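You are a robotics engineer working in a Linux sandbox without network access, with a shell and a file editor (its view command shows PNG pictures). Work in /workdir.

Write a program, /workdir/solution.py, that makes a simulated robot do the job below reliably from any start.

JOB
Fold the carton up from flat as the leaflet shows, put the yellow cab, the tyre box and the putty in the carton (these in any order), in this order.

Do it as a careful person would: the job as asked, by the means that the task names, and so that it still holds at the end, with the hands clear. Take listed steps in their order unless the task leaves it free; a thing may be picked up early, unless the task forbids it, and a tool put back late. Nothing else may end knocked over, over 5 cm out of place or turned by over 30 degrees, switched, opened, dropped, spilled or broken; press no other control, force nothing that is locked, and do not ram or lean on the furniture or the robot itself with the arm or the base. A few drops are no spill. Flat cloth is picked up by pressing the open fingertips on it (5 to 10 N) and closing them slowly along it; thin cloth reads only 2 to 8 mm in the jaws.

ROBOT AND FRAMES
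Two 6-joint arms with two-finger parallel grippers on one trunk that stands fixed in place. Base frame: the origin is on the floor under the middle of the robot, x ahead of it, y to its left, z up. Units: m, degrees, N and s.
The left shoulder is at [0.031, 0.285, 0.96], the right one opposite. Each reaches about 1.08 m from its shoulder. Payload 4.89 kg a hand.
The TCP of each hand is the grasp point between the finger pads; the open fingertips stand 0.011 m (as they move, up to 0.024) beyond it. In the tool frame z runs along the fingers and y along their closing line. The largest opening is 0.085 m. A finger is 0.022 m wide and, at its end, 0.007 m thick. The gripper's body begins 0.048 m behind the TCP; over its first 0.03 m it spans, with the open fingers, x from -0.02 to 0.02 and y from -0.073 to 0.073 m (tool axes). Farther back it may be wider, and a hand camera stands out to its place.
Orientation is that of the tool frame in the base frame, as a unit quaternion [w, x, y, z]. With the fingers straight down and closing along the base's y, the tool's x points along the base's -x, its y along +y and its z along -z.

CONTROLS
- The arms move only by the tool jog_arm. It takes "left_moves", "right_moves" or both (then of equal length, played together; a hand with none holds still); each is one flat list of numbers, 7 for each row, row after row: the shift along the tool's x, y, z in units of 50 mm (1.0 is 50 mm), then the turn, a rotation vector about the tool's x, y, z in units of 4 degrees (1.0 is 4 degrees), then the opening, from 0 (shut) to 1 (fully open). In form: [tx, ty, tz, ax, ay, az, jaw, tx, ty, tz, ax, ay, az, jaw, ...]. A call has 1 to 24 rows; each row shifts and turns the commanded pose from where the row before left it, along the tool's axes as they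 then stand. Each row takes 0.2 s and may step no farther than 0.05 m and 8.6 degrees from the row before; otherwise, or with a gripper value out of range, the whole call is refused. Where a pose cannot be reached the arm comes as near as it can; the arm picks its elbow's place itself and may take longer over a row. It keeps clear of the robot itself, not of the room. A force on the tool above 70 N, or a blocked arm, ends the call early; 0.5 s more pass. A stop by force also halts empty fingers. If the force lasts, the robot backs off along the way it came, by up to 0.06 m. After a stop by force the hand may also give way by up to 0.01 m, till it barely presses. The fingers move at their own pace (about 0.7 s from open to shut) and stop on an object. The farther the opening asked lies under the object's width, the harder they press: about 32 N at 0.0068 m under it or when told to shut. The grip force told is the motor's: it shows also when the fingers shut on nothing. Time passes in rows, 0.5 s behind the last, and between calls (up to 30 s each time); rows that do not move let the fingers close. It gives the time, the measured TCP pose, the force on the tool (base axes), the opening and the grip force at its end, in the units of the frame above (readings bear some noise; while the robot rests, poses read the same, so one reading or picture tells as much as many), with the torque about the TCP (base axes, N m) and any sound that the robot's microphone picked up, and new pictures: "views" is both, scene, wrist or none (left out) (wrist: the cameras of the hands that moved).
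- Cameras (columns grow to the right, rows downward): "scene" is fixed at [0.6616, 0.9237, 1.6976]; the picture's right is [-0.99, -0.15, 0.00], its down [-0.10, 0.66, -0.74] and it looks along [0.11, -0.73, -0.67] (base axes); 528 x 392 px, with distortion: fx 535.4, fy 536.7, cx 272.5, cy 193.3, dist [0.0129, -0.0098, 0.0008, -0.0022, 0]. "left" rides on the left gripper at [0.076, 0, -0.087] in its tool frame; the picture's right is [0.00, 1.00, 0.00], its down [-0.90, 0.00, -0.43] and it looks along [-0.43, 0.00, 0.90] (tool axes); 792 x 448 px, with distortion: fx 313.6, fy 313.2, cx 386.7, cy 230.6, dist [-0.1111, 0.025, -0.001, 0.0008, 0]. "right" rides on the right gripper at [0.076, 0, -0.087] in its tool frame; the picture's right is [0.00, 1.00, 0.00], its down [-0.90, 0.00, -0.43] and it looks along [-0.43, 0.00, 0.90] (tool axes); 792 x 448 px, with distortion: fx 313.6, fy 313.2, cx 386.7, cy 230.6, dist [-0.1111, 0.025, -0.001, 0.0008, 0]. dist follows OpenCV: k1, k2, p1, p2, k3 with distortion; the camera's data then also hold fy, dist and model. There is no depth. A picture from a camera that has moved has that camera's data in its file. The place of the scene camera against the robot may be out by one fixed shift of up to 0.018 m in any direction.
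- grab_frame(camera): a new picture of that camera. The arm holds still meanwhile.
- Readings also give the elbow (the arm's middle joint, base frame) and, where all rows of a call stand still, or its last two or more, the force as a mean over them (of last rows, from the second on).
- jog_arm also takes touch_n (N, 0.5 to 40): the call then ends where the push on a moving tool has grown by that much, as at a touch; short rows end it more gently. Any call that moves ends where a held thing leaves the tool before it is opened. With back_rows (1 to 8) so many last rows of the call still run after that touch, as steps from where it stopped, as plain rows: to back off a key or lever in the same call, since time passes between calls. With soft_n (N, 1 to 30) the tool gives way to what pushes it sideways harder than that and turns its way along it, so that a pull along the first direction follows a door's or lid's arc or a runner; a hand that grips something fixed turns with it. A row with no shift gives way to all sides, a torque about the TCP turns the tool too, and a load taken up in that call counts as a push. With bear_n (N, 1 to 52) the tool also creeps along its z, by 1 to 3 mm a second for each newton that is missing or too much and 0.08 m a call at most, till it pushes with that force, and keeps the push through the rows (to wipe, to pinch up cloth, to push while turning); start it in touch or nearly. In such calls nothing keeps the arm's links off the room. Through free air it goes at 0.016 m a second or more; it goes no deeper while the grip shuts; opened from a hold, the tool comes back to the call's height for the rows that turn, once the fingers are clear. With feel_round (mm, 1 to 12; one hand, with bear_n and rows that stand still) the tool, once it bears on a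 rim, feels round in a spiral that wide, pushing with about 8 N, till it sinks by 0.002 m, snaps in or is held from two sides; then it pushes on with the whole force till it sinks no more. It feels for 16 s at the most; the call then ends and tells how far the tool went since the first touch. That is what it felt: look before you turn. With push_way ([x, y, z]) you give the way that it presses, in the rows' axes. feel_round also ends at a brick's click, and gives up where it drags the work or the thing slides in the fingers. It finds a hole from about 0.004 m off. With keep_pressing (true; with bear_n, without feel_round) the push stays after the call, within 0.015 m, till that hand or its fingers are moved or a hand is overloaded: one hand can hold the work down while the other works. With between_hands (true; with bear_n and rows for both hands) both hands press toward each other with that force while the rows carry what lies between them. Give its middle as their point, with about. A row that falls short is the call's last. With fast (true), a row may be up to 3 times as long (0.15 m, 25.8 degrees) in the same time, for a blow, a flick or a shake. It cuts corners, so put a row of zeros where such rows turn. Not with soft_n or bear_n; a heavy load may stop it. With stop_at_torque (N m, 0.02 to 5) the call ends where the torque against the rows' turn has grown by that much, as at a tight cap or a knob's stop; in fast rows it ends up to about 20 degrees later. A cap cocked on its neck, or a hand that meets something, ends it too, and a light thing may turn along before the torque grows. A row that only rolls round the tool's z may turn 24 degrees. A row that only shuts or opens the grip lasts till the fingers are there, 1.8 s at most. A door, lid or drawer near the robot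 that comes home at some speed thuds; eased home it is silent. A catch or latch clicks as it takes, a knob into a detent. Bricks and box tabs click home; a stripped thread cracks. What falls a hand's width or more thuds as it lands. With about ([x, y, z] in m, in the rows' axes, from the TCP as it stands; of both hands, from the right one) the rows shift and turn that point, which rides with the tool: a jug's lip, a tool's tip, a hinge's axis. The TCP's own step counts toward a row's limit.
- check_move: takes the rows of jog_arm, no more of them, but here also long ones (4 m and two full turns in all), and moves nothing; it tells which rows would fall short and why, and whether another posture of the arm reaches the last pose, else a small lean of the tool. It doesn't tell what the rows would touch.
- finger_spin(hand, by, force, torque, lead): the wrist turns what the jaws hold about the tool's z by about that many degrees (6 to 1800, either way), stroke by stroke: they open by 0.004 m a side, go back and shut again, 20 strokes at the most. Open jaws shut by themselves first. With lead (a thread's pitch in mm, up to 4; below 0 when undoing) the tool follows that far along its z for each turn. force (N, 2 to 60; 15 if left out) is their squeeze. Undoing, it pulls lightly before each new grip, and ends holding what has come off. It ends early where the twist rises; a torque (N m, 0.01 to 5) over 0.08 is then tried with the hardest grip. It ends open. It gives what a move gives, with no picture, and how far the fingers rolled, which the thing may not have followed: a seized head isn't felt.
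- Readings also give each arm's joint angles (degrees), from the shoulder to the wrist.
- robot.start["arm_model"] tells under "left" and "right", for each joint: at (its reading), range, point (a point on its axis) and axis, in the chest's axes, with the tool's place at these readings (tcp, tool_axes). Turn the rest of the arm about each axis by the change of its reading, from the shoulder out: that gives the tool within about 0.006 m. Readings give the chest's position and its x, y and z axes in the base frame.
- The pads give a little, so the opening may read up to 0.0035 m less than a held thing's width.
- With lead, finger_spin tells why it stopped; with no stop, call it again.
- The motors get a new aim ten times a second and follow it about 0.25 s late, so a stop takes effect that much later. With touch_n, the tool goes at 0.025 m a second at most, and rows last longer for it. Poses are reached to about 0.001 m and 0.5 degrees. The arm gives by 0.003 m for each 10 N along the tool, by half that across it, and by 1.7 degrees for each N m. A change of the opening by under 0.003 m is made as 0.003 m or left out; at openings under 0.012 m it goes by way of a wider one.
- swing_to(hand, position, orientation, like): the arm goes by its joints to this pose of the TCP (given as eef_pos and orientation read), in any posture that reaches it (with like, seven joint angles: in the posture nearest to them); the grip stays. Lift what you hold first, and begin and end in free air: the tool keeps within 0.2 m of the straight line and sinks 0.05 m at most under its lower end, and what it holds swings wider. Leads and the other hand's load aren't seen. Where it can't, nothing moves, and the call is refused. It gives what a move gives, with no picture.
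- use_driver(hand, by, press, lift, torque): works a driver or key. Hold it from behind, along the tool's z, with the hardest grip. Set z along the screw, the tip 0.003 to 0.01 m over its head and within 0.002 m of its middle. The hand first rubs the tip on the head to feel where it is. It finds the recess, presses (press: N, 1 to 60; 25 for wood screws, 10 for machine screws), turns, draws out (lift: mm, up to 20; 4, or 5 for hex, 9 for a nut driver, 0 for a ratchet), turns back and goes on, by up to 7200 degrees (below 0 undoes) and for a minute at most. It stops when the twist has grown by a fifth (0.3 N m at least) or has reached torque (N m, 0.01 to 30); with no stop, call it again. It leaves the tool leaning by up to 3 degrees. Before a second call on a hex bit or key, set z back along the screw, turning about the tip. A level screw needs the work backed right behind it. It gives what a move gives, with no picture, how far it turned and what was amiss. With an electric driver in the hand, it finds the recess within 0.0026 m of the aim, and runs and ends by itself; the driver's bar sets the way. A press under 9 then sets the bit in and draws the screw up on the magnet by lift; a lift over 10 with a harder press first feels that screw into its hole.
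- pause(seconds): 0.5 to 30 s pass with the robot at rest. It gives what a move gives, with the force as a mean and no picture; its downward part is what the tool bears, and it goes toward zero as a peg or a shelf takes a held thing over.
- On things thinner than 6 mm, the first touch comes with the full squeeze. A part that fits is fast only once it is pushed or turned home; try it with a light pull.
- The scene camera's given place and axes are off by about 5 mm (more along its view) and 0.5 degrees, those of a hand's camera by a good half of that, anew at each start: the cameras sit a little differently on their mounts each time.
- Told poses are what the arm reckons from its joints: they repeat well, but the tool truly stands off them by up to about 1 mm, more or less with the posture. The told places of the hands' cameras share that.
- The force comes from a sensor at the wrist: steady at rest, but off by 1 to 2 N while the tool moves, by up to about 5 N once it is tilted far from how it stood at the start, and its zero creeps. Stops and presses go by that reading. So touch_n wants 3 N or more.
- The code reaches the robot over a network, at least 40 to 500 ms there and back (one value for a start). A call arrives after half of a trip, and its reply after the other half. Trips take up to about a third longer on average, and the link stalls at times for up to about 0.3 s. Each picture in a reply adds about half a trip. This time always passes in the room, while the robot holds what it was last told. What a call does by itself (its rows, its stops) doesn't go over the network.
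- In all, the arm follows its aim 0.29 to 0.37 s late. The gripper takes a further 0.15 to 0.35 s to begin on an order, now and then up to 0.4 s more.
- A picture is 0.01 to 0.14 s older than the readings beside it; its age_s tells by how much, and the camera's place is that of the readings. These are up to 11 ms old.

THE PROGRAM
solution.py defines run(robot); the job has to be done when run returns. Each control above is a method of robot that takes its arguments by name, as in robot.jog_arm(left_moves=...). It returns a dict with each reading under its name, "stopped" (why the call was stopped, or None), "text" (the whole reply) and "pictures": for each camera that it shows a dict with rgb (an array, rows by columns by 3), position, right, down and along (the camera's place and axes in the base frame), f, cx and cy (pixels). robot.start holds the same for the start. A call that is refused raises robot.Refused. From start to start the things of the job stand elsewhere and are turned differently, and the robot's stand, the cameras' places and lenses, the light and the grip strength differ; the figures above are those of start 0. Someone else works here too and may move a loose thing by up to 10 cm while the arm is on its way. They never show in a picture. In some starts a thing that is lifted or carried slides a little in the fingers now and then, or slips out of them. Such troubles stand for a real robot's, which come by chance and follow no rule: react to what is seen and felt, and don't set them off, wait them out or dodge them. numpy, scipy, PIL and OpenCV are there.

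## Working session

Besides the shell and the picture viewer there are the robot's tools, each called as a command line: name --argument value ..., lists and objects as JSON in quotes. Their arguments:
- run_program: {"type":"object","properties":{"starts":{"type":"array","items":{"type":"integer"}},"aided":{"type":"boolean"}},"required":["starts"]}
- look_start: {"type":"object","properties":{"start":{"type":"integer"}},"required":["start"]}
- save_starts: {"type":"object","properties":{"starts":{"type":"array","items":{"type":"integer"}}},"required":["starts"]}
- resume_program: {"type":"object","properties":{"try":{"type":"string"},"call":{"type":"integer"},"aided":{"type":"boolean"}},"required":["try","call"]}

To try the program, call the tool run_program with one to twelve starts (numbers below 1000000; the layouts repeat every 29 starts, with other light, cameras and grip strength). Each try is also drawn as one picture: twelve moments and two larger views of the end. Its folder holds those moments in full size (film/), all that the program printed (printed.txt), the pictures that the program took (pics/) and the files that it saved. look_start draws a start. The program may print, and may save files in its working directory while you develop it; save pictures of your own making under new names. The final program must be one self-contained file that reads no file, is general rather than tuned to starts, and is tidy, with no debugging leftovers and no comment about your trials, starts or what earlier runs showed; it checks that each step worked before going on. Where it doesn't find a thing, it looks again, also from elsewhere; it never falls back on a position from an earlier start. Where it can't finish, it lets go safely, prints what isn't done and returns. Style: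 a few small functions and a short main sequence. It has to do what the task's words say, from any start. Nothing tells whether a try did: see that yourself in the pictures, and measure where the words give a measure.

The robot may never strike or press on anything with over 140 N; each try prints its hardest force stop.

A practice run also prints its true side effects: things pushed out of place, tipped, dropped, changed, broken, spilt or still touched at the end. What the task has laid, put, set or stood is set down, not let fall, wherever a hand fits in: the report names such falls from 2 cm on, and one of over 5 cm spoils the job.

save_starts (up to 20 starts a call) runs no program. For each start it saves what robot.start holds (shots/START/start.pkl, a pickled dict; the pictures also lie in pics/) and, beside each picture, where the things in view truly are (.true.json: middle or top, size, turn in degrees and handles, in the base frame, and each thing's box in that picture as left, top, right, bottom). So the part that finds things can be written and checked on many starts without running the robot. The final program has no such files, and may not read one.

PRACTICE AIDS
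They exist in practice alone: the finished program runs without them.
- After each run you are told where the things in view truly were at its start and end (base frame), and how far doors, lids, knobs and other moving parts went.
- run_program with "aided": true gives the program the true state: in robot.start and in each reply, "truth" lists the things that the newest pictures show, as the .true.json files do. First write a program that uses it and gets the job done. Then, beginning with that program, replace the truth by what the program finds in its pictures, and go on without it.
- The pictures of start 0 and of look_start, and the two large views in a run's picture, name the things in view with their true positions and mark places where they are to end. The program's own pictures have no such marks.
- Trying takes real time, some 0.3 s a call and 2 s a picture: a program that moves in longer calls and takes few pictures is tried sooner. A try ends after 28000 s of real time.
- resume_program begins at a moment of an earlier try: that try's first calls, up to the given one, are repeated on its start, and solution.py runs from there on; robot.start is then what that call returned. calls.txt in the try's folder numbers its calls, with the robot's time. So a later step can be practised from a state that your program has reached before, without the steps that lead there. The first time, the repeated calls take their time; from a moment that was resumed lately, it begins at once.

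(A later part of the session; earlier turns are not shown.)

run_program --starts '[1031,1032,1033,1034,1035,1036,1037,1038,1039,1040]'

```text
start 1031: the program ran to its end; ended at 583 s after 282 calls; force stops 0; side effects: none; picture: runs/048_start1031/film.png
truly, at the start (base frame, m): carton middle [0.765, 0.216, 0.741], turned -76.0 degrees; yellow cab middle [0.727, -0.145, 0.767], turned 170.0 degrees; carton inside top [0.768, 0.217, 0.743], turned -76.0 degrees; tyre box middle [0.907, -0.134, 0.758], turned -156.0 degrees; putty middle [0.811, -0.235, 0.759], turned 174.0 degrees; carton left front ear middle [0.637, 0.323, 0.741], turned to 0.0 degrees (shut 90.0, open 0.0); carton front wall middle [0.669, 0.192, 0.741], turned to 0.0 degrees (shut 90.0, open 0.0); carton left outer wall middle [0.73, 0.352, 0.741], turned to 0.0 degrees (shut 90.0, open 0.0); carton left wall top middle [0.721, 0.386, 0.741], turned to 0.0 degrees (shut 90.0, open 0.0); carton left inner wall middle [0.713, 0.419, 0.741], turned to 0.0 degrees (shut 90.0, open 0.0); carton right front ear middle [0.704, 0.062, 0.741], turned to 0.0 degrees (shut 90.0, open 0.0); carton left back ear middle [0.825, 0.371, 0.741], turned to 0.0 degrees (shut 90.0, open 0.0); carton back wall middle [0.86, 0.241, 0.741], turned to 0.0 degrees (shut 90.0, open 0.0); carton right outer wall middle [0.799, 0.081, 0.741], turned to 0.0 degrees (shut 90.0, open 0.0); carton right wall top middle [0.808, 0.047, 0.741], turned to 0.0 degrees (shut 90.0, open 0.0); carton right back ear middle [0.892, 0.11, 0.741], turned to 0.0 degrees (shut 90.0, open 0.0)
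truly, at the end (base frame, m): carton middle [0.739, 0.083, 0.741], turned -89.0 degrees; yellow cab middle [0.74, 0.03, 0.77], turned -89.0 degrees; carton inside top [0.743, 0.083, 0.743], turned -89.0 degrees; tyre box middle [0.74, 0.098, 0.761], turned -179.0 degrees; putty middle [0.738, 0.153, 0.762], turned -99.0 degrees; carton right wall top middle [0.741, -0.022, 0.804], turned to 94.0 degrees (shut 90.0, open 0.0); carton right inner wall middle [0.741, -0.018, 0.773], turned to 85.4 degrees (shut 90.0, open 0.0); carton right outer wall middle [0.741, -0.025, 0.773], turned to 89.6 degrees (shut 90.0, open 0.0); carton right back ear middle [0.778, -0.021, 0.772], turned to 89.6 degrees (shut 90.0, open 0.0); carton right front ear middle [0.704, -0.023, 0.772], turned to 89.6 degrees (shut 90.0, open 0.0); carton back wall middle [0.806, 0.085, 0.773], turned to 89.2 degrees (shut 90.0, open 0.0); carton front wall middle [0.672, 0.082, 0.773], turned to 89.4 degrees (shut 90.0, open 0.0); carton left wall top middle [0.737, 0.189, 0.804], turned to 91.0 degrees (shut 90.0, open 0.0); carton left inner wall middle [0.737, 0.185, 0.773], turned to 88.3 degrees (shut 90.0, open 0.0); carton left outer wall middle [0.737, 0.192, 0.773], turned to 89.6 degrees (shut 90.0, open 0.0); carton left front ear middle [0.7, 0.188, 0.772], turned to 89.6 degrees (shut 90.0, open 0.0)
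truly, parts that move: carton left front ear turns from 90 (shut) to 0 (open) degrees: 0 at the start, -0.1 to 143.8 on the way, 89.6 at the end; carton front wall turns from 90 (shut) to 0 (open) degrees: 0 at the start, 0 to 129.9 on the way, 89.4 at the end; carton left outer wall turns from 90 (shut) to 0 (open) degrees: 0 at the start, 0 to 89.8 on the way, 89.6 at the end; carton left wall top turns from 90 (shut) to 0 (open) degrees: 0 at the start, 0 to 98.3 on the way, 91 at the end; carton left inner wall turns from 90 (shut) to 0 (open) degrees: 0 at the start, 0 to 104.6 on the way, 88.3 at the end; carton right front ear turns from 90 (shut) to 0 (open) degrees: 0 at the start, -0.2 to 144.3 on the way, 89.6 at the end; carton left back ear turns from 90 (shut) to 0 (open) degrees: 0 at the start, -1 to 136.8 on the way, 89.6 at the end; carton back wall turns from 90 (shut) to 0 (open) degrees: 0 at the start, 0 to 134.7 on the way, 89.2 at the end
The carton is folded, and the cab, the tyre box and the putty are in it.

start 1032: the program ran to its end; ended at 562 s after 281 calls; force stops 0; side effects: none; picture: runs/048_start1032/film.png
truly, at the start (base frame, m): carton middle [0.754, 0.265, 0.741], turned 56.0 degrees; yellow cab middle [0.79, -0.059, 0.767], turned 178.0 degrees; carton inside top [0.75, 0.267, 0.743], turned 56.0 degrees; tyre box middle [0.871, -0.174, 0.758], turned -34.0 degrees; putty middle [0.693, -0.16, 0.759], turned 65.0 degrees; carton back wall middle [0.672, 0.32, 0.741], turned to 0.0 degrees (shut 90.0, open 0.0); carton left back ear middle [0.598, 0.207, 0.741], turned to 0.0 degrees (shut 90.0, open 0.0); carton right back ear middle [0.748, 0.431, 0.741], turned to 0.0 degrees (shut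 90.0, open 0.0); carton left outer wall middle [0.676, 0.149, 0.741], turned to 0.0 degrees (shut 90.0, open 0.0); carton right outer wall middle [0.832, 0.381, 0.741], turned to 0.0 degrees (shut 90.0, open 0.0); carton front wall middle [0.835, 0.21, 0.741], turned to 0.0 degrees (shut 90.0, open 0.0); carton left wall top middle [0.656, 0.12, 0.741], turned to 0.0 degrees (shut 90.0, open 0.0); carton right wall top middle [0.851, 0.41, 0.741], turned to 0.0 degrees (shut 90.0, open 0.0); carton left front ear middle [0.759, 0.099, 0.741], turned to 0.0 degrees (shut 90.0, open 0.0); carton left inner wall middle [0.637, 0.091, 0.741], turned to 0.0 degrees (shut 90.0, open 0.0); carton right front ear middle [0.909, 0.323, 0.741], turned to 0.0 degrees (shut 90.0, open 0.0)
truly, at the end (base frame, m): carton middle [0.687, 0.134, 0.741], turned 93.0 degrees; yellow cab middle [0.69, 0.08, 0.77], turned -87.0 degrees; carton inside top [0.683, 0.134, 0.743], turned 93.0 degrees; tyre box middle [0.687, 0.147, 0.761], turned 3.0 degrees; putty middle [0.683, 0.204, 0.762], turned 137.0 degrees; carton left wall top middle [0.693, 0.029, 0.805], turned to 88.9 degrees (shut 90.0, open 0.0); carton left inner wall middle [0.693, 0.033, 0.774], turned to 90.4 degrees (shut 90.0, open 0.0); carton left outer wall middle [0.693, 0.026, 0.773], turned to 89.6 degrees (shut 90.0, open 0.0); carton left back ear middle [0.656, 0.027, 0.772], turned to 89.6 degrees (shut 90.0, open 0.0); carton left front ear middle [0.73, 0.031, 0.772], turned to 89.6 degrees (shut 90.0, open 0.0); carton back wall middle [0.62, 0.131, 0.773], turned to 89.4 degrees (shut 90.0, open 0.0); carton front wall middle [0.754, 0.138, 0.773], turned to 89.2 degrees (shut 90.0, open 0.0); carton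 right wall top middle [0.681, 0.239, 0.805], turned to 89.2 degrees (shut 90.0, open 0.0); carton right inner wall middle [0.681, 0.236, 0.774], turned to 90.1 degrees (shut 90.0, open 0.0); carton right outer wall middle [0.681, 0.243, 0.773], turned to 89.6 degrees (shut 90.0, open 0.0); carton right back ear middle [0.644, 0.237, 0.772], turned to 89.6 degrees (shut 90.0, open 0.0)
truly, parts that move: carton back wall turns from 90 (shut) to 0 (open) degrees: 0 at the start, 0 to 130.8 on the way, 89.4 at the end; carton left back ear turns from 90 (shut) to 0 (open) degrees: 0 at the start, -0.1 to 145.3 on the way, 89.6 at the end; carton right back ear turns from 90 (shut) to 0 (open) degrees: 0 at the start, -0.1 to 144.3 on the way, 89.6 at the end; carton left outer wall turns from 90 (shut) to 0 (open) degrees: 0 at the start, 0 to 96.6 on the way, 89.6 at the end; carton right outer wall turns from 90 (shut) to 0 (open) degrees: 0 at the start, 0 to 89.9 on the way, 89.6 at the end; carton front wall turns from 90 (shut) to 0 (open) degrees: 0 at the start, 0 to 135 on the way, 89.2 at the end; carton left wall top turns from 90 (shut) to 0 (open) degrees: 0 at the start, 0 to 99 on the way, 88.9 at the end; carton right wall top turns from 90 (shut) to 0 (open) degrees: 0 at the start, 0 to 98.3 on the way, 89.2 at the end
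The carton is folded, and the cab, the tyre box and the putty are in it.

start 1033: the program ran to its end; ended at 659 s after 275 calls; force stops 0; side effects: none; picture: runs/048_start1033/film.png
truly, at the start (base frame, m): carton middle [0.802, 0.216, 0.741], turned -48.0 degrees; yellow cab middle [0.81, -0.122, 0.767], turned 111.0 degrees; carton inside top [0.805, 0.218, 0.743], turned -48.0 degrees; tyre box middle [0.707, -0.142, 0.758], turned 133.0 degrees; putty middle [0.952, -0.198, 0.759], turned -84.0 degrees; carton left inner wall middle [0.663, 0.371, 0.741], turned to 0.0 degrees (shut 90.0, open 0.0); carton left wall top middle [0.686, 0.346, 0.741], turned to 0.0 degrees (shut 90.0, open 0.0); carton left outer wall middle [0.709, 0.32, 0.741], turned to 0.0 degrees (shut 90.0, open 0.0); carton left back ear middle [0.784, 0.381, 0.741], turned to 0.0 degrees (shut 90.0, open 0.0); carton left front ear middle [0.64, 0.251, 0.741], turned to 0.0 degrees (shut 90.0, open 0.0); carton back wall middle [0.875, 0.281, 0.741], turned to 0.0 degrees (shut 90.0, open 0.0); carton front wall middle [0.729, 0.15, 0.741], turned to 0.0 degrees (shut 90.0, open 0.0)
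truly, at the end (base frame, m): carton middle [0.69, 0.134, 0.741], turned -88.0 degrees; yellow cab middle [0.692, 0.079, 0.77], turned 92.0 degrees; carton inside top [0.694, 0.134, 0.743], turned -88.0 degrees; tyre box middle [0.689, 0.149, 0.761], turned -178.0 degrees; putty middle [0.687, 0.205, 0.762], turned -1.0 degrees; carton right wall top middle [0.694, 0.029, 0.804], turned to 92.6 degrees (shut 90.0, open 0.0); carton right inner wall middle [0.694, 0.033, 0.773], turned to 86.8 degrees (shut 90.0, open 0.0); carton right outer wall middle [0.694, 0.026, 0.773], turned to 89.6 degrees (shut 90.0, open 0.0); carton right front ear middle [0.657, 0.028, 0.772], turned to 89.6 degrees (shut 90.0, open 0.0); carton front wall middle [0.624, 0.132, 0.773], turned to 89.4 degrees (shut 90.0, open 0.0); carton back wall middle [0.757, 0.136, 0.773], turned to 89.1 degrees (shut 90.0, open 0.0); carton left wall top middle [0.687, 0.239, 0.805], turned to 89.0 degrees (shut 90.0, open 0.0); carton left inner wall middle [0.687, 0.235, 0.774], turned to 90.3 degrees (shut 90.0, open 0.0); carton left outer wall middle [0.687, 0.242, 0.773], turned to 89.6 degrees (shut 90.0, open 0.0); carton left front ear middle [0.65, 0.238, 0.772], turned to 89.6 degrees (shut 90.0, open 0.0)
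truly, parts that move: carton left inner wall turns from 90 (shut) to 0 (open) degrees: 0 at the start, 0 to 100.6 on the way, 90.3 at the end; carton left wall top turns from 90 (shut) to 0 (open) degrees: 0 at the start, 0 to 98.3 on the way, 89 at the end; carton left outer wall turns from 90 (shut) to 0 (open) degrees: 0 at the start, 0 to 89.7 on the way, 89.6 at the end; carton left back ear turns from 90 (shut) to 0 (open) degrees: 0 at the start, -3 to 138.5 on the way, 89.6 at the end; carton left front ear turns from 90 (shut) to 0 (open) degrees: 0 at the start, -0.1 to 144.5 on the way, 89.6 at the end; carton back wall turns from 90 (shut) to 0 (open) degrees: 0 at the start, 0 to 136 on the way, 89.1 at the end; carton front wall turns from 90 (shut) to 0 (open) degrees: 0 at the start, 0 to 131.1 on the way, 89.4 at the end; carton right front ear turns from 90 (shut) to 0 (open) degrees: 0 at the start, -0.1 to 144.6 on the way, 89.6 at the end
The carton is folded, and the cab, the tyre box and the putty are in it.

start 1034: the program ran to its end; ended at 609 s after 287 calls; force stops 0; side effects: none; picture: runs/048_start1034/film.png
truly, at the start (base frame, m): carton middle [0.81, 0.254, 0.741], turned -86.0 degrees; yellow cab middle [0.905, -0.11, 0.767], turned 117.0 degrees; carton inside top [0.814, 0.254, 0.743], turned -86.0 degrees; tyre box middle [0.77, -0.162, 0.758], turned 107.0 degrees; putty middle [0.686, -0.22, 0.759], turned -18.0 degrees; carton front wall middle [0.712, 0.247, 0.741], turned to 0.0 degrees (shut 90.0, open 0.0); carton left front ear middle [0.704, 0.381, 0.741], turned to 0.0 degrees (shut 90.0, open 0.0); carton right front ear middle [0.723, 0.112, 0.741], turned to 0.0 degrees (shut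 90.0, open 0.0); carton left outer wall middle [0.8, 0.393, 0.741], turned to 0.0 degrees (shut 90.0, open 0.0); carton left wall top middle [0.797, 0.428, 0.741], turned to 0.0 degrees (shut 90.0, open 0.0); carton right inner wall middle [0.825, 0.045, 0.741], turned to 0.0 degrees (shut 90.0, open 0.0); carton left inner wall middle [0.795, 0.462, 0.741], turned to 0.0 degrees (shut 90.0, open 0.0); carton right outer wall middle [0.82, 0.114, 0.741], turned to 0.0 degrees (shut 90.0, open 0.0); carton right wall top middle [0.823, 0.079, 0.741], turned to 0.0 degrees (shut 90.0, open 0.0)
truly, at the end (base frame, m): carton middle [0.69, 0.133, 0.741], turned -88.0 degrees; yellow cab middle [0.693, 0.079, 0.77], turned -88.0 degrees; carton inside top [0.694, 0.133, 0.743], turned -88.0 degrees; tyre box middle [0.691, 0.147, 0.761], turned 2.0 degrees; putty middle [0.688, 0.202, 0.762], turned 59.0 degrees; carton right wall top middle [0.694, 0.028, 0.804], turned to 93.6 degrees (shut 90.0, open 0.0); carton right inner wall middle [0.694, 0.032, 0.773], turned to 85.7 degrees (shut 90.0, open 0.0); carton right outer wall middle [0.694, 0.024, 0.773], turned to 89.6 degrees (shut 90.0, open 0.0); carton right back ear middle [0.731, 0.029, 0.772], turned to 89.6 degrees (shut 90.0, open 0.0); carton right front ear middle [0.657, 0.026, 0.772], turned to 89.6 degrees (shut 90.0, open 0.0); carton back wall middle [0.757, 0.135, 0.773], turned to 89.2 degrees (shut 90.0, open 0.0); carton front wall middle [0.623, 0.13, 0.773], turned to 89.2 degrees (shut 90.0, open 0.0); carton left wall top middle [0.686, 0.238, 0.805], turned to 87.8 degrees (shut 90.0, open 0.0); carton left inner wall middle [0.686, 0.234, 0.774], turned to 91.5 degrees (shut 90.0,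 open 0.0); carton left outer wall middle [0.685, 0.241, 0.773], turned to 89.6 degrees (shut 90.0, open 0.0); carton left front ear middle [0.649, 0.236, 0.772], turned to 89.6 degrees (shut 90.0, open 0.0)
truly, parts that move: carton front wall turns from 90 (shut) to 0 (open) degrees: 0 at the start, 0 to 132.4 on the way, 89.2 at the end; carton left front ear turns from 90 (shut) to 0 (open) degrees: 0 at the start, -0.1 to 141.3 on the way, 89.6 at the end; carton right front ear turns from 90 (shut) to 0 (open) degrees: 0 at the start, -0.1 to 145.3 on the way, 89.6 at the end; carton left outer wall turns from 90 (shut) to 0 (open) degrees: 0 at the start, 0 to 89.9 on the way, 89.6 at the end; carton left wall top turns from 90 (shut) to 0 (open) degrees: 0 at the start, 0 to 98.3 on the way, 87.8 at the end; carton right inner wall turns from 90 (shut) to 0 (open) degrees: 0 at the start, 0 to 98.9 on the way, 85.7 at the end; carton left inner wall turns from 90 (shut) to 0 (open) degrees: 0 at the start, 0 to 109 on the way, 91.5 at the end; carton right outer wall turns from 90 (shut) to 0 (open) degrees: 0 at the start, 0 to 96.3 on the way, 89.6 at the end
The carton is folded, and the cab, the tyre box and the putty are in it.

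start 1035: the program ran to its end; ended at 571 s after 275 calls; force stops 0; side effects: none; picture: runs/048_start1035/film.png
truly, at the start (base frame, m): carton middle [0.843, 0.128, 0.741], turned 56.0 degrees; yellow cab middle [0.867, -0.356, 0.767], turned -118.0 degrees; carton inside top [0.84, 0.13, 0.743], turned 56.0 degrees; tyre box middle [0.888, -0.173, 0.758], turned -178.0 degrees; putty middle [0.734, -0.331, 0.759], turned 16.0 degrees; carton left back ear middle [0.687, 0.071, 0.741], turned to 0.0 degrees (shut 90.0, open 0.0); carton back wall middle [0.762, 0.183, 0.741], turned to 0.0 degrees (shut 90.0, open 0.0); carton left outer wall middle [0.764, 0.012, 0.741], turned to 0.0 degrees (shut 90.0, open 0.0); carton left wall top middle [0.744, -0.017, 0.741], turned to 0.0 degrees (shut 90.0, open 0.0); carton left inner wall middle [0.725, -0.045, 0.741], turned to 0.0 degrees (shut 90.0, open 0.0); carton right back ear middle [0.84, 0.293, 0.741], turned to 0.0 degrees (shut 90.0, open 0.0); carton left front ear middle [0.847, -0.038, 0.741], turned to 0.0 degrees (shut 90.0, open 0.0); carton right outer wall middle [0.922, 0.243, 0.741], turned to 0.0 degrees (shut 90.0, open 0.0); carton front wall middle [0.924, 0.072, 0.741], turned to 0.0 degrees (shut 90.0, open 0.0); carton right wall top middle [0.942, 0.272, 0.741], turned to 0.0 degrees (shut 90.0, open 0.0); carton right inner wall middle [0.961, 0.3, 0.741], turned to 0.0 degrees (shut 90.0, open 0.0)
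truly, at the end (base frame, m): carton middle [0.687, 0.133, 0.741], turned 92.0 degrees; yellow cab middle [0.69, 0.078, 0.77], turned -88.0 degrees; carton inside top [0.683, 0.133, 0.743], turned 92.0 degrees; tyre box middle [0.687, 0.149, 0.761], turned -177.0 degrees; putty middle [0.685, 0.204, 0.762], turned 104.0 degrees; carton left wall top middle [0.692, 0.028, 0.804], turned to 93.0 degrees (shut 90.0, open 0.0); carton left inner wall middle [0.692, 0.032, 0.773], turned to 86.4 degrees (shut 90.0, open 0.0); carton left outer wall middle [0.692, 0.025, 0.773], turned to 89.6 degrees (shut 90.0, open 0.0); carton left back ear middle [0.655, 0.026, 0.772], turned to 89.6 degrees (shut 90.0, open 0.0); carton left front ear middle [0.729, 0.03, 0.772], turned to 89.6 degrees (shut 90.0, open 0.0); carton back wall middle [0.621, 0.13, 0.773], turned to 89.4 degrees (shut 90.0, open 0.0); carton front wall middle [0.754, 0.136, 0.773], turned to 89.2 degrees (shut 90.0, open 0.0); carton right wall top middle [0.683, 0.238, 0.805], turned to 90.2 degrees (shut 90.0, open 0.0); carton right inner wall middle [0.683, 0.234, 0.773], turned to 89.2 degrees (shut 90.0, open 0.0); carton right outer wall middle [0.683, 0.241, 0.773], turned to 89.6 degrees (shut 90.0, open 0.0); carton right back ear middle [0.646, 0.237, 0.772], turned to 89.6 degrees (shut 90.0, open 0.0)
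truly, parts that move: carton left back ear turns from 90 (shut) to 0 (open) degrees: 0 at the start, -0.1 to 145.5 on the way, 89.6 at the end; carton back wall turns from 90 (shut) to 0 (open) degrees: 0 at the start, 0 to 131.3 on the way, 89.4 at the end; carton left outer wall turns from 90 (shut) to 0 (open) degrees: 0 at the start, 0 to 96.7 on the way, 89.6 at the end; carton left wall top turns from 90 (shut) to 0 (open) degrees: 0 at the start, 0 to 99.1 on the way, 93 at the end; carton left inner wall turns from 90 (shut) to 0 (open) degrees: 0 at the start, 0 to 109.2 on the way, 86.4 at the end; carton right back ear turns from 90 (shut) to 0 (open) degrees: 0 at the start, -0.1 to 141.1 on the way, 89.6 at the end; carton left front ear turns from 90 (shut) to 0 (open) degrees: 0 at the start, -0.4 to 142.1 on the way, 89.6 at the end; carton right outer wall turns from 90 (shut) to 0 (open) degrees: 0 at the start, 0 to 89.9 on the way, 89.6 at the end
The carton is folded, and the cab, the tyre box and the putty are in it.

start 1036: the program ran to its end; ended at 620 s after 290 calls; force stops 0; side effects: none; picture: runs/048_start1036/film.png
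truly, at the start (base frame, m): carton middle [0.829, 0.248, 0.741], turned 72.0 degrees; yellow cab middle [0.858, -0.248, 0.767], turned 104.0 degrees; carton inside top [0.825, 0.249, 0.743], turned 72.0 degrees; tyre box middle [0.816, -0.144, 0.758], turned 119.0 degrees; putty middle [1.031, -0.099, 0.759], turned 6.0 degrees; carton back wall middle [0.735, 0.278, 0.741], turned to 0.0 degrees (shut 90.0, open 0.0); carton left back ear middle [0.695, 0.149, 0.741], turned to 0.0 degrees (shut 90.0, open 0.0); carton right back ear middle [0.778, 0.406, 0.741], turned to 0.0 degrees (shut 90.0, open 0.0); carton left outer wall middle [0.785, 0.114, 0.741], turned to 0.0 degrees (shut 90.0, open 0.0); carton left wall top middle [0.775, 0.081, 0.741], turned to 0.0 degrees (shut 90.0, open 0.0); carton right outer wall middle [0.872, 0.381, 0.741], turned to 0.0 degrees (shut 90.0, open 0.0); carton left inner wall middle [0.764, 0.049, 0.741], turned to 0.0 degrees (shut 90.0, open 0.0); carton right wall top middle [0.883, 0.414, 0.741], turned to 0.0 degrees (shut 90.0, open 0.0); carton front wall middle [0.922, 0.217, 0.741], turned to 0.0 degrees (shut 90.0, open 0.0); carton right inner wall middle [0.893, 0.447, 0.741], turned to 0.0 degrees (shut 90.0, open 0.0); carton left front ear middle [0.879, 0.089, 0.741], turned to 0.0 degrees (shut 90.0, open 0.0)
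truly, at the end (base frame, m): carton middle [0.74, 0.081, 0.741], turned 92.0 degrees; yellow cab middle [0.741, 0.025, 0.77], turned -88.0 degrees; carton inside top [0.736, 0.081, 0.743], turned 92.0 degrees; tyre box middle [0.74, 0.095, 0.761], turned -178.0 degrees; putty middle [0.737, 0.151, 0.762], turned 89.0 degrees; carton left wall top middle [0.743, -0.024, 0.804], turned to 92.2 degrees (shut 90.0, open 0.0); carton left inner wall middle [0.743, -0.02, 0.773], turned to 87.1 degrees (shut 90.0, open 0.0); carton left outer wall middle [0.743, -0.027, 0.773], turned to 89.6 degrees (shut 90.0, open 0.0); carton left back ear middle [0.706, -0.025, 0.772], turned to 89.6 degrees (shut 90.0, open 0.0); carton left front ear middle [0.78, -0.023, 0.772], turned to 89.6 degrees (shut 90.0, open 0.0); carton back wall middle [0.673, 0.079, 0.773], turned to 89.4 degrees (shut 90.0, open 0.0); carton front wall middle [0.807, 0.083, 0.773], turned to 89.2 degrees (shut 90.0, open 0.0); carton right wall top middle [0.737, 0.186, 0.805], turned to 90.3 degrees (shut 90.0, open 0.0); carton right inner wall middle [0.737, 0.182, 0.773], turned to 89.0 degrees (shut 90.0, open 0.0); carton right outer wall middle [0.737, 0.19, 0.773], turned to 89.6 degrees (shut 90.0, open 0.0); carton right back ear middle [0.7, 0.185, 0.772], turned to 89.6 degrees (shut 90.0, open 0.0)
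truly, parts that move: carton back wall turns from 90 (shut) to 0 (open) degrees: 0 at the start, 0 to 132.8 on the way, 89.4 at the end; carton left back ear turns from 90 (shut) to 0 (open) degrees: 0 at the start, -0.1 to 146.7 on the way, 89.6 at the end; carton right back ear turns from 90 (shut) to 0 (open) degrees: 0 at the start, -0.1 to 143.5 on the way, 89.6 at the end; carton left outer wall turns from 90 (shut) to 0 (open) degrees: 0 at the start, 0 to 96.4 on the way, 89.6 at the end; carton left wall top turns from 90 (shut) to 0 (open) degrees: 0 at the start, 0 to 99 on the way, 92.2 at the end; carton right outer wall turns from 90 (shut) to 0 (open) degrees: 0 at the start, 0 to 89.9 on the way, 89.6 at the end; carton left inner wall turns from 90 (shut) to 0 (open) degrees: 0 at the start, 0 to 99.7 on the way, 87.1 at the end; carton right wall top turns from 90 (shut) to 0 (open) degrees: 0 at the start, 0 to 99 on the way, 90.3 at the end
The carton is folded, and the cab, the tyre box and the putty are in it.

start 1037: the program ran to its end; ended at 716 s after 319 calls; force stops 0; side effects: none; picture: runs/048_start1037/film.png
truly, at the start (base frame, m): carton middle [0.827, 0.233, 0.741], turned -114.0 degrees; yellow cab middle [0.947, -0.025, 0.767], turned 165.0 degrees; carton inside top [0.831, 0.232, 0.743], turned -114.0 degrees; tyre box middle [1.017, -0.137, 0.758], turned -20.0 degrees; putty middle [0.726, -0.087, 0.759], turned 126.0 degrees; carton right front ear middle [0.684, 0.149, 0.741], turned to 0.0 degrees (shut 90.0, open 0.0); carton front wall middle [0.737, 0.273, 0.741], turned to 0.0 degrees (shut 90.0, open 0.0); carton right outer wall middle [0.771, 0.105, 0.741], turned to 0.0 degrees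 (shut 90.0, open 0.0); carton right wall top middle [0.757, 0.073, 0.741], turned to 0.0 degrees (shut 90.0, open 0.0); carton left front ear middle [0.793, 0.396, 0.741], turned to 0.0 degrees (shut 90.0, open 0.0); carton right inner wall middle [0.743, 0.042, 0.741], turned to 0.0 degrees (shut 90.0, open 0.0); carton left outer wall middle [0.883, 0.361, 0.741], turned to 0.0 degrees (shut 90.0, open 0.0); carton right back ear middle [0.861, 0.071, 0.741], turned to 0.0 degrees (shut 90.0, open 0.0); carton back wall middle [0.917, 0.194, 0.741], turned to 0.0 degrees (shut 90.0, open 0.0); carton left wall top middle [0.897, 0.393, 0.741], turned to 0.0 degrees (shut 90.0, open 0.0)
truly, at the end (base frame, m): carton middle [0.738, 0.082, 0.741], turned -88.0 degrees; yellow cab middle [0.741, 0.027, 0.77], turned -88.0 degrees; carton inside top [0.742, 0.082, 0.743], turned -88.0 degrees; tyre box middle [0.739, 0.097, 0.761], turned 1.0 degrees; putty middle [0.736, 0.152, 0.762], turned -179.0 degrees; carton right wall top middle [0.742, -0.023, 0.804], turned to 90.8 degrees (shut 90.0, open 0.0); carton right inner wall middle [0.741, -0.019, 0.773], turned to 88.5 degrees (shut 90.0, open 0.0); carton right outer wall middle [0.742, -0.027, 0.773], turned to 89.6 degrees (shut 90.0, open 0.0); carton right back ear middle [0.779, -0.022, 0.772], turned to 89.6 degrees (shut 90.0, open 0.0); carton right front ear middle [0.705, -0.025, 0.772], turned to 89.6 degrees (shut 90.0, open 0.0); carton back wall middle [0.805, 0.084, 0.773], turned to 89.2 degrees (shut 90.0, open 0.0); carton front wall middle [0.671, 0.079, 0.773], turned to 89.4 degrees (shut 90.0, open 0.0); carton left wall top middle [0.734, 0.187, 0.805], turned to 88.1 degrees (shut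 90.0, open 0.0); carton left inner wall middle [0.734, 0.183, 0.774], turned to 91.2 degrees (shut 90.0, open 0.0); carton left outer wall middle [0.734, 0.19, 0.773], turned to 89.6 degrees (shut 90.0, open 0.0); carton left front ear middle [0.697, 0.186, 0.772], turned to 89.6 degrees (shut 90.0, open 0.0)
truly, parts that move: carton right front ear turns from 90 (shut) to 0 (open) degrees: 0 at the start, -0.1 to 145.7 on the way, 89.6 at the end; carton front wall turns from 90 (shut) to 0 (open) degrees: 0 at the start, 0 to 131.5 on the way, 89.4 at the end; carton right outer wall turns from 90 (shut) to 0 (open) degrees: 0 at the start, 0 to 96.8 on the way, 89.6 at the end; carton right wall top turns from 90 (shut) to 0 (open) degrees: 0 at the start, 0 to 98.9 on the way, 90.8 at the end; carton left front ear turns from 90 (shut) to 0 (open) degrees: 0 at the start, -0.1 to 142 on the way, 89.6 at the end; carton right inner wall turns from 90 (shut) to 0 (open) degrees: 0 at the start, 0 to 101.2 on the way, 88.5 at the end; carton left outer wall turns from 90 (shut) to 0 (open) degrees: 0 at the start, 0 to 89.9 on the way, 89.6 at the end; carton right back ear turns from 90 (shut) to 0 (open) degrees: 0 at the start, 0 to 141.8 on the way, 89.6 at the end
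The carton is folded, and the cab, the tyre box and the putty are in it.

start 1038: the program ran to its end; ended at 613 s after 282 calls; force stops 0; side effects: none; picture: runs/048_start1038/film.png
truly, at the start (base frame, m): carton middle [0.817, 0.064, 0.741], turned 107.0 degrees; yellow cab middle [0.852, -0.287, 0.767], turned -104.0 degrees; carton inside top [0.813, 0.063, 0.743], turned 107.0 degrees; tyre box middle [1.049, -0.207, 0.758], turned -146.0 degrees; putty middle [0.958, -0.216, 0.759], turned 52.0 degrees; carton right back ear middle [0.685, 0.164, 0.741], turned to 0.0 degrees (shut 90.0, open 0.0); carton right wall top middle [0.765, 0.231, 0.741], turned to 0.0 degrees (shut 90.0, open 0.0); carton right outer wall middle [0.776, 0.198, 0.741], turned to 0.0 degrees (shut 90.0, open 0.0); carton right inner wall middle [0.755, 0.264, 0.741], turned to 0.0 degrees (shut 90.0, open 0.0); carton back wall middle [0.723, 0.035, 0.741], turned to 0.0 degrees (shut 90.0, open 0.0); carton right front ear middle [0.87, 0.221, 0.741], turned to 0.0 degrees (shut 90.0, open 0.0); carton left back ear middle [0.764, -0.094, 0.741], turned to 0.0 degrees (shut 90.0, open 0.0); carton front wall middle [0.911, 0.093, 0.741], turned to 0.0 degrees (shut 90.0, open 0.0)
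truly, at the end (base frame, m): carton middle [0.789, 0.012, 0.741], turned 90.0 degrees; yellow cab middle [0.788, -0.042, 0.77], turned -89.0 degrees; carton inside top [0.785, 0.012, 0.743], turned 90.0 degrees; tyre box middle [0.788, 0.026, 0.761], turned -179.0 degrees; putty middle [0.787, 0.083, 0.762], turned 135.0 degrees; carton left wall top middle [0.789, -0.093, 0.805], turned to 89.2 degrees (shut 90.0, open 0.0); carton left inner wall middle [0.789, -0.089, 0.774], turned to 90.1 degrees (shut 90.0, open 0.0); carton left outer wall middle [0.789, -0.096, 0.773], turned to 89.6 degrees (shut 90.0, open 0.0); carton left back ear middle [0.752, -0.093, 0.772], turned to 89.6 degrees (shut 90.0, open 0.0); carton back wall middle [0.722, 0.012, 0.773], turned to 89.4 degrees (shut 90.0, open 0.0); carton front wall middle [0.856, 0.013, 0.773], turned to 89.3 degrees (shut 90.0, open 0.0); carton right wall top middle [0.788, 0.117, 0.804], turned to 91.3 degrees (shut 90.0, open 0.0); carton right inner wall middle [0.788, 0.114, 0.773], turned to 88.0 degrees (shut 90.0, open 0.0); carton right outer wall middle [0.788, 0.121, 0.773], turned to 89.6 degrees (shut 90.0, open 0.0); carton right back ear middle [0.751, 0.117, 0.772], turned to 89.6 degrees (shut 90.0, open 0.0); leaflet middle [1.172, 0.176, 0.873], turned -104.0 degrees
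truly, parts that move: carton right back ear turns from 90 (shut) to 0 (open) degrees: 0 at the start, -0.1 to 144.8 on the way, 89.6 at the end; carton right wall top turns from 90 (shut) to 0 (open) degrees: 0 at the start, 0 to 98.3 on the way, 91.3 at the end; carton right outer wall turns from 90 (shut) to 0 (open) degrees: 0 at the start, 0 to 90.2 on the way, 89.6 at the end; carton right inner wall turns from 90 (shut) to 0 (open) degrees: 0 at the start, 0 to 101.2 on the way, 88 at the end; carton back wall turns from 90 (shut) to 0 (open) degrees: 0 at the start, 0 to 131.8 on the way, 89.4 at the end; carton right front ear turns from 90 (shut) to 0 (open) degrees: 0 at the start, -1.1 to 138.4 on the way, 89.6 at the end; carton left back ear turns from 90 (shut) to 0 (open) degrees: 0 at the start, -0.1 to 146.9 on the way, 89.6 at the end; carton front wall turns from 90 (shut) to 0 (open) degrees: 0 at the start, 0 to 134.8 on the way, 89.3 at the end
The carton is folded, and the cab, the tyre box and the putty are in it.

start 1039: the program ran to its end; ended at 687 s after 306 calls; force stops 0; side effects: none; picture: runs/048_start1039/film.png
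truly, at the start (base frame, m): carton middle [0.855, 0.319, 0.741], turned -74.0 degrees; yellow cab middle [0.758, -0.21, 0.767], turned 153.0 degrees; carton inside top [0.859, 0.32, 0.743], turned -74.0 degrees; tyre box middle [0.956, -0.187, 0.758], turned -163.0 degrees; putty middle [0.79, 0.091, 0.759], turned -167.0 degrees; carton left front ear middle [0.724, 0.421, 0.741], turned to 0.0 degrees (shut 90.0, open 0.0); carton front wall middle [0.761, 0.291, 0.741], turned to 0.0 degrees (shut 90.0, open 0.0); carton right front ear middle [0.8, 0.162, 0.741], turned to 0.0 degrees (shut 90.0, open 0.0); carton left outer wall middle [0.816, 0.453, 0.741], turned to 0.0 degrees (shut 90.0, open 0.0); carton left wall top middle [0.806, 0.487, 0.741], turned to 0.0 degrees (shut 90.0, open 0.0); carton left inner wall middle [0.796, 0.52, 0.741], turned to 0.0 degrees (shut 90.0, open 0.0); carton right outer wall middle [0.895, 0.185, 0.741], turned to 0.0 degrees (shut 90.0, open 0.0); carton right wall top middle [0.905, 0.151, 0.741], turned to 0.0 degrees (shut 90.0, open 0.0); carton left back ear middle [0.91, 0.476, 0.741], turned to 0.0 degrees (shut 90.0, open 0.0); carton back wall middle [0.949, 0.347, 0.741], turned to 0.0 degrees (shut 90.0, open 0.0)
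truly, at the end (base frame, m): carton middle [0.739, 0.073, 0.741], turned -88.0 degrees; yellow cab middle [0.739, 0.018, 0.77], turned -87.0 degrees; carton inside top [0.743, 0.073, 0.743], turned -88.0 degrees; tyre box middle [0.74, 0.087, 0.761], turned -178.0 degrees; putty middle [0.735, 0.142, 0.762], turned -96.0 degrees; carton right wall top middle [0.742, -0.032, 0.805], turned to 89.4 degrees (shut 90.0, open 0.0); carton right inner wall middle [0.742, -0.029, 0.774], turned to 89.9 degrees (shut 90.0, open 0.0); carton right outer wall middle [0.742, -0.036, 0.773], turned to 89.6 degrees (shut 90.0, open 0.0); carton right front ear middle [0.705, -0.033, 0.772], turned to 89.6 degrees (shut 90.0, open 0.0); carton right back ear middle [0.779, -0.031, 0.772], turned to 89.6 degrees (shut 90.0, open 0.0); carton front wall middle [0.672, 0.071, 0.773], turned to 89.4 degrees (shut 90.0, open 0.0); carton back wall middle [0.806, 0.075, 0.773], turned to 89.3 degrees (shut 90.0, open 0.0); carton left wall top middle [0.735, 0.178, 0.805], turned to 89.7 degrees (shut 90.0, open 0.0); carton left inner wall middle [0.735, 0.174, 0.774], turned to 89.7 degrees (shut 90.0, open 0.0); carton left outer wall middle [0.735, 0.181, 0.773], turned to 89.6 degrees (shut 90.0, open 0.0); carton left front ear middle [0.698, 0.177, 0.772], turned to 89.6 degrees (shut 90.0, open 0.0)
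truly, parts that move: carton left front ear turns from 90 (shut) to 0 (open) degrees: 0 at the start, -0.1 to 143.3 on the way, 89.6 at the end; carton front wall turns from 90 (shut) to 0 (open) degrees: 0 at the start, 0 to 130.8 on the way, 89.4 at the end; carton right front ear turns from 90 (shut) to 0 (open) degrees: 0 at the start, -0.1 to 146.1 on the way, 89.6 at the end; carton left outer wall turns from 90 (shut) to 0 (open) degrees: 0 at the start, 0 to 89.7 on the way, 89.6 at the end; carton left wall top turns from 90 (shut) to 0 (open) degrees: 0 at the start, 0 to 98.3 on the way, 89.7 at the end; carton left inner wall turns from 90 (shut) to 0 (open) degrees: 0 at the start, 0 to 101.6 on the way, 89.7 at the end; carton right outer wall turns from 90 (shut) to 0 (open) degrees: 0 at the start, -0.1 to 96.5 on the way, 89.6 at the end; carton right wall top turns from 90 (shut) to 0 (open) degrees: 0 at the start, 0 to 97.8 on the way, 89.4 at the end
The carton is folded, and the cab, the tyre box and the putty are in it.

start 1040: the program ran to its end; ended at 584 s after 285 calls; force stops 0; side effects: none; picture: runs/048_start1040/film.png
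truly, at the start (base frame, m): carton middle [0.86, 0.104, 0.741], turned 86.0 degrees; yellow cab middle [0.951, -0.204, 0.767], turned -4.0 degrees; carton inside top [0.856, 0.105, 0.743], turned 86.0 degrees; tyre box middle [0.712, -0.215, 0.758], turned 69.0 degrees; putty middle [0.73, -0.109, 0.759], turned -161.0 degrees; carton right back ear middle [0.773, 0.246, 0.741], turned to 0.0 degrees (shut 90.0, open 0.0); carton back wall middle [0.762, 0.111, 0.741], turned to 0.0 degrees (shut 90.0, open 0.0); carton right outer wall middle [0.87, 0.244, 0.741], turned to 0.0 degrees (shut 90.0, open 0.0); carton right wall top middle [0.872, 0.279, 0.741], turned to 0.0 degrees (shut 90.0, open 0.0); carton right inner wall middle [0.874, 0.313, 0.741], turned to 0.0 degrees (shut 90.0, open 0.0); carton left back ear middle [0.754, -0.023, 0.741], turned to 0.0 degrees (shut 90.0, open 0.0); carton right front ear middle [0.966, 0.232, 0.741], turned to 0.0 degrees (shut 90.0, open 0.0); carton front wall middle [0.958, 0.097, 0.741], turned to 0.0 degrees (shut 90.0, open 0.0); carton left outer wall middle [0.85, -0.035, 0.741], turned to 0.0 degrees (shut 90.0, open 0.0); carton left inner wall middle [0.845, -0.104, 0.741], turned to 0.0 degrees (shut 90.0, open 0.0); carton left wall top middle [0.848, -0.07, 0.741], turned to 0.0 degrees (shut 90.0, open 0.0)
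truly, at the end (base frame, m): carton middle [0.742, 0.08, 0.741], turned 91.0 degrees; yellow cab middle [0.742, 0.03, 0.77], turned 91.0 degrees; carton inside top [0.738, 0.079, 0.743], turned 91.0 degrees; tyre box middle [0.742, 0.096, 0.761], turned 1.0 degrees; putty middle [0.74, 0.152, 0.762], turned -104.0 degrees; carton left wall top middle [0.743, -0.026, 0.804], turned to 93.7 degrees (shut 90.0, open 0.0); carton left inner wall middle [0.743, -0.022, 0.773], turned to 85.6 degrees (shut 90.0, open 0.0); carton left outer wall middle [0.744, -0.029, 0.773], turned to 89.6 degrees (shut 90.0, open 0.0); carton left back ear middle [0.707, -0.026, 0.772], turned to 89.6 degrees (shut 90.0, open 0.0); carton left front ear middle [0.78, -0.025, 0.772], turned to 89.6 degrees (shut 90.0, open 0.0); carton back wall middle [0.675, 0.078, 0.773], turned to 89.4 degrees (shut 90.0, open 0.0); carton front wall middle [0.809, 0.081, 0.773], turned to 89.1 degrees (shut 90.0, open 0.0); carton right wall top middle [0.74, 0.185, 0.805], turned to 90.3 degrees (shut 90.0, open 0.0); carton right inner wall middle [0.74, 0.181, 0.773], turned to 89.0 degrees (shut 90.0, open 0.0); carton right outer wall middle [0.74, 0.188, 0.773], turned to 89.6 degrees (shut 90.0, open 0.0); carton right back ear middle [0.703, 0.184, 0.772], turned to 89.6 degrees (shut 90.0, open 0.0)
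truly, parts that move: carton right back ear turns from 90 (shut) to 0 (open) degrees: 0 at the start, -0.1 to 142.1 on the way, 89.6 at the end; carton back wall turns from 90 (shut) to 0 (open) degrees: 0 at the start, 0 to 131.8 on the way, 89.4 at the end; carton right outer wall turns from 90 (shut) to 0 (open) degrees: 0 at the start, 0 to 89.9 on the way, 89.6 at the end; carton right wall top turns from 90 (shut) to 0 (open) degrees: 0 at the start, 0 to 98.3 on the way, 90.3 at the end; carton right inner wall turns from 90 (shut) to 0 (open) degrees: 0 at the start, 0 to 109 on the way, 89 at the end; carton left back ear turns from 90 (shut) to 0 (open) degrees: 0 at the start, -0.1 to 147.3 on the way, 89.6 at the end; carton right front ear turns from 90 (shut) to 0 (open) degrees: 0 at the start, -2.3 to 137 on the way, 89.6 at the end; carton front wall turns from 90 (shut) to 0 (open) degrees: 0 at the start, 0 to 135.5 on the way, 89.1 at the end
The carton is folded, and the cab, the tyre box and the putty are in it.
```

```bash
cd /workdir; cmp solution.py work/final_a.py && echo same; python3 -m py_compile solution.py && echo compiles; wc -l solution.py; grep -nE "open\(|truth|pickle|imwrite|\.save\(|np\.load" solution.py; ls -d runs/04[678]_* | head -40; d=$(ls -d runs/048_* | head -1); ls $d; echo; for d in runs/04[678]_*; do [ -d $d ] && echo "$d calls=$(wc -l < $d/calls.txt) printed=[$(tr '\n' '|' < $d/printed.txt | cut -c1-200)]"; done
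```

```text
same
compiles
1144 solution.py
runs/046_start1012
runs/046_start1013
runs/046_start1014
runs/046_start1015
runs/046_start1016
runs/046_start1017
runs/046_start1018
runs/046_start1019
runs/046_start1020
runs/046_start1021
runs/047_start1022
runs/047_start1023
runs/047_start1024
runs/047_start1025
runs/047_start1026
runs/047_start1027
runs/047_start1028
runs/047_start1029
runs/047_start1030
runs/048_start1031
runs/048_start1032
runs/048_start1033
runs/048_start1034
runs/048_start1035
runs/048_start1036
runs/048_start1037
runs/048_start1038
runs/048_start1039
runs/048_start1040
calls.txt
film
film.png
pics
printed.txt
solution.py

runs/046_start1012 calls=277 printed=[The carton is folded, and the cab, the tyre box and the putty are in it.|]
runs/046_start1013 calls=330 printed=[The carton is folded, and the cab, the tyre box and the putty are in it.|]
runs/046_start1014 calls=291 printed=[The carton is folded, and the cab, the tyre box and the putty are in it.|]
runs/046_start1015 calls=307 printed=[The carton is folded, and the cab, the tyre box and the putty are in it.|]
runs/046_start1016 calls=274 printed=[The carton is folded, and the cab, the tyre box and the putty are in it.|]
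runs/046_start1017 calls=309 printed=[The carton is folded, and the cab, the tyre box and the putty are in it.|]
runs/046_start1018 calls=289 printed=[The carton is folded, and the cab, the tyre box and the putty are in it.|]
runs/046_start1019 calls=292 printed=[The carton is folded, and the cab, the tyre box and the putty are in it.|]
runs/046_start1020 calls=270 printed=[The carton is folded, and the cab, the tyre box and the putty are in it.|]
runs/046_start1021 calls=303 printed=[The carton is folded, and the cab, the tyre box and the putty are in it.|]
runs/047_start1022 calls=302 printed=[The carton is folded, and the cab, the tyre box and the putty are in it.|]
runs/047_start1023 calls=299 printed=[The carton is folded, and the cab, the tyre box and the putty are in it.|]
runs/047_start1024 calls=269 printed=[The carton is folded, and the cab, the tyre box and the putty are in it.|]
runs/047_start1025 calls=300 printed=[The carton is folded, and the cab, the tyre box and the putty are in it.|]
runs/047_start1026 calls=278 printed=[The carton is folded, and the cab, the tyre box and the putty are in it.|]
runs/047_start1027 calls=291 printed=[The carton is folded, and the cab, the tyre box and the putty are in it.|]
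runs/047_start1028 calls=309 printed=[The carton is folded, and the cab, the tyre box and the putty are in it.|]
runs/047_start1029 calls=299 printed=[The carton is folded, and the cab, the tyre box and the putty are in it.|]
runs/047_start1030 calls=287 printed=[The carton is folded, and the cab, the tyre box and the putty are in it.|]
runs/048_start1031 calls=282 printed=[The carton is folded, and the cab, the tyre box and the putty are in it.|]
runs/048_start1032 calls=281 printed=[The carton is folded, and the cab, the tyre box and the putty are in it.|]
runs/048_start1033 calls=275 printed=[The carton is folded, and the cab, the tyre box and the putty are in it.|]
runs/048_start1034 calls=287 printed=[The carton is folded, and the cab, the tyre box and the putty are in it.|]
runs/048_start1035 calls=275 printed=[The carton is folded, and the cab, the tyre box and the putty are in it.|]
runs/048_start1036 calls=290 printed=[The carton is folded, and the cab, the tyre box and the putty are in it.|]
runs/048_start1037 calls=319 printed=[The carton is folded, and the cab, the tyre box and the putty are in it.|]
runs/048_start1038 calls=282 printed=[The carton is folded, and the cab, the tyre box and the putty are in it.|]
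runs/048_start1039 calls=306 printed=[The carton is folded, and the cab, the tyre box and the putty are in it.|]
runs/048_start1040 calls=285 printed=[The carton is folded, and the cab, the tyre box and the putty are in it.|]
```

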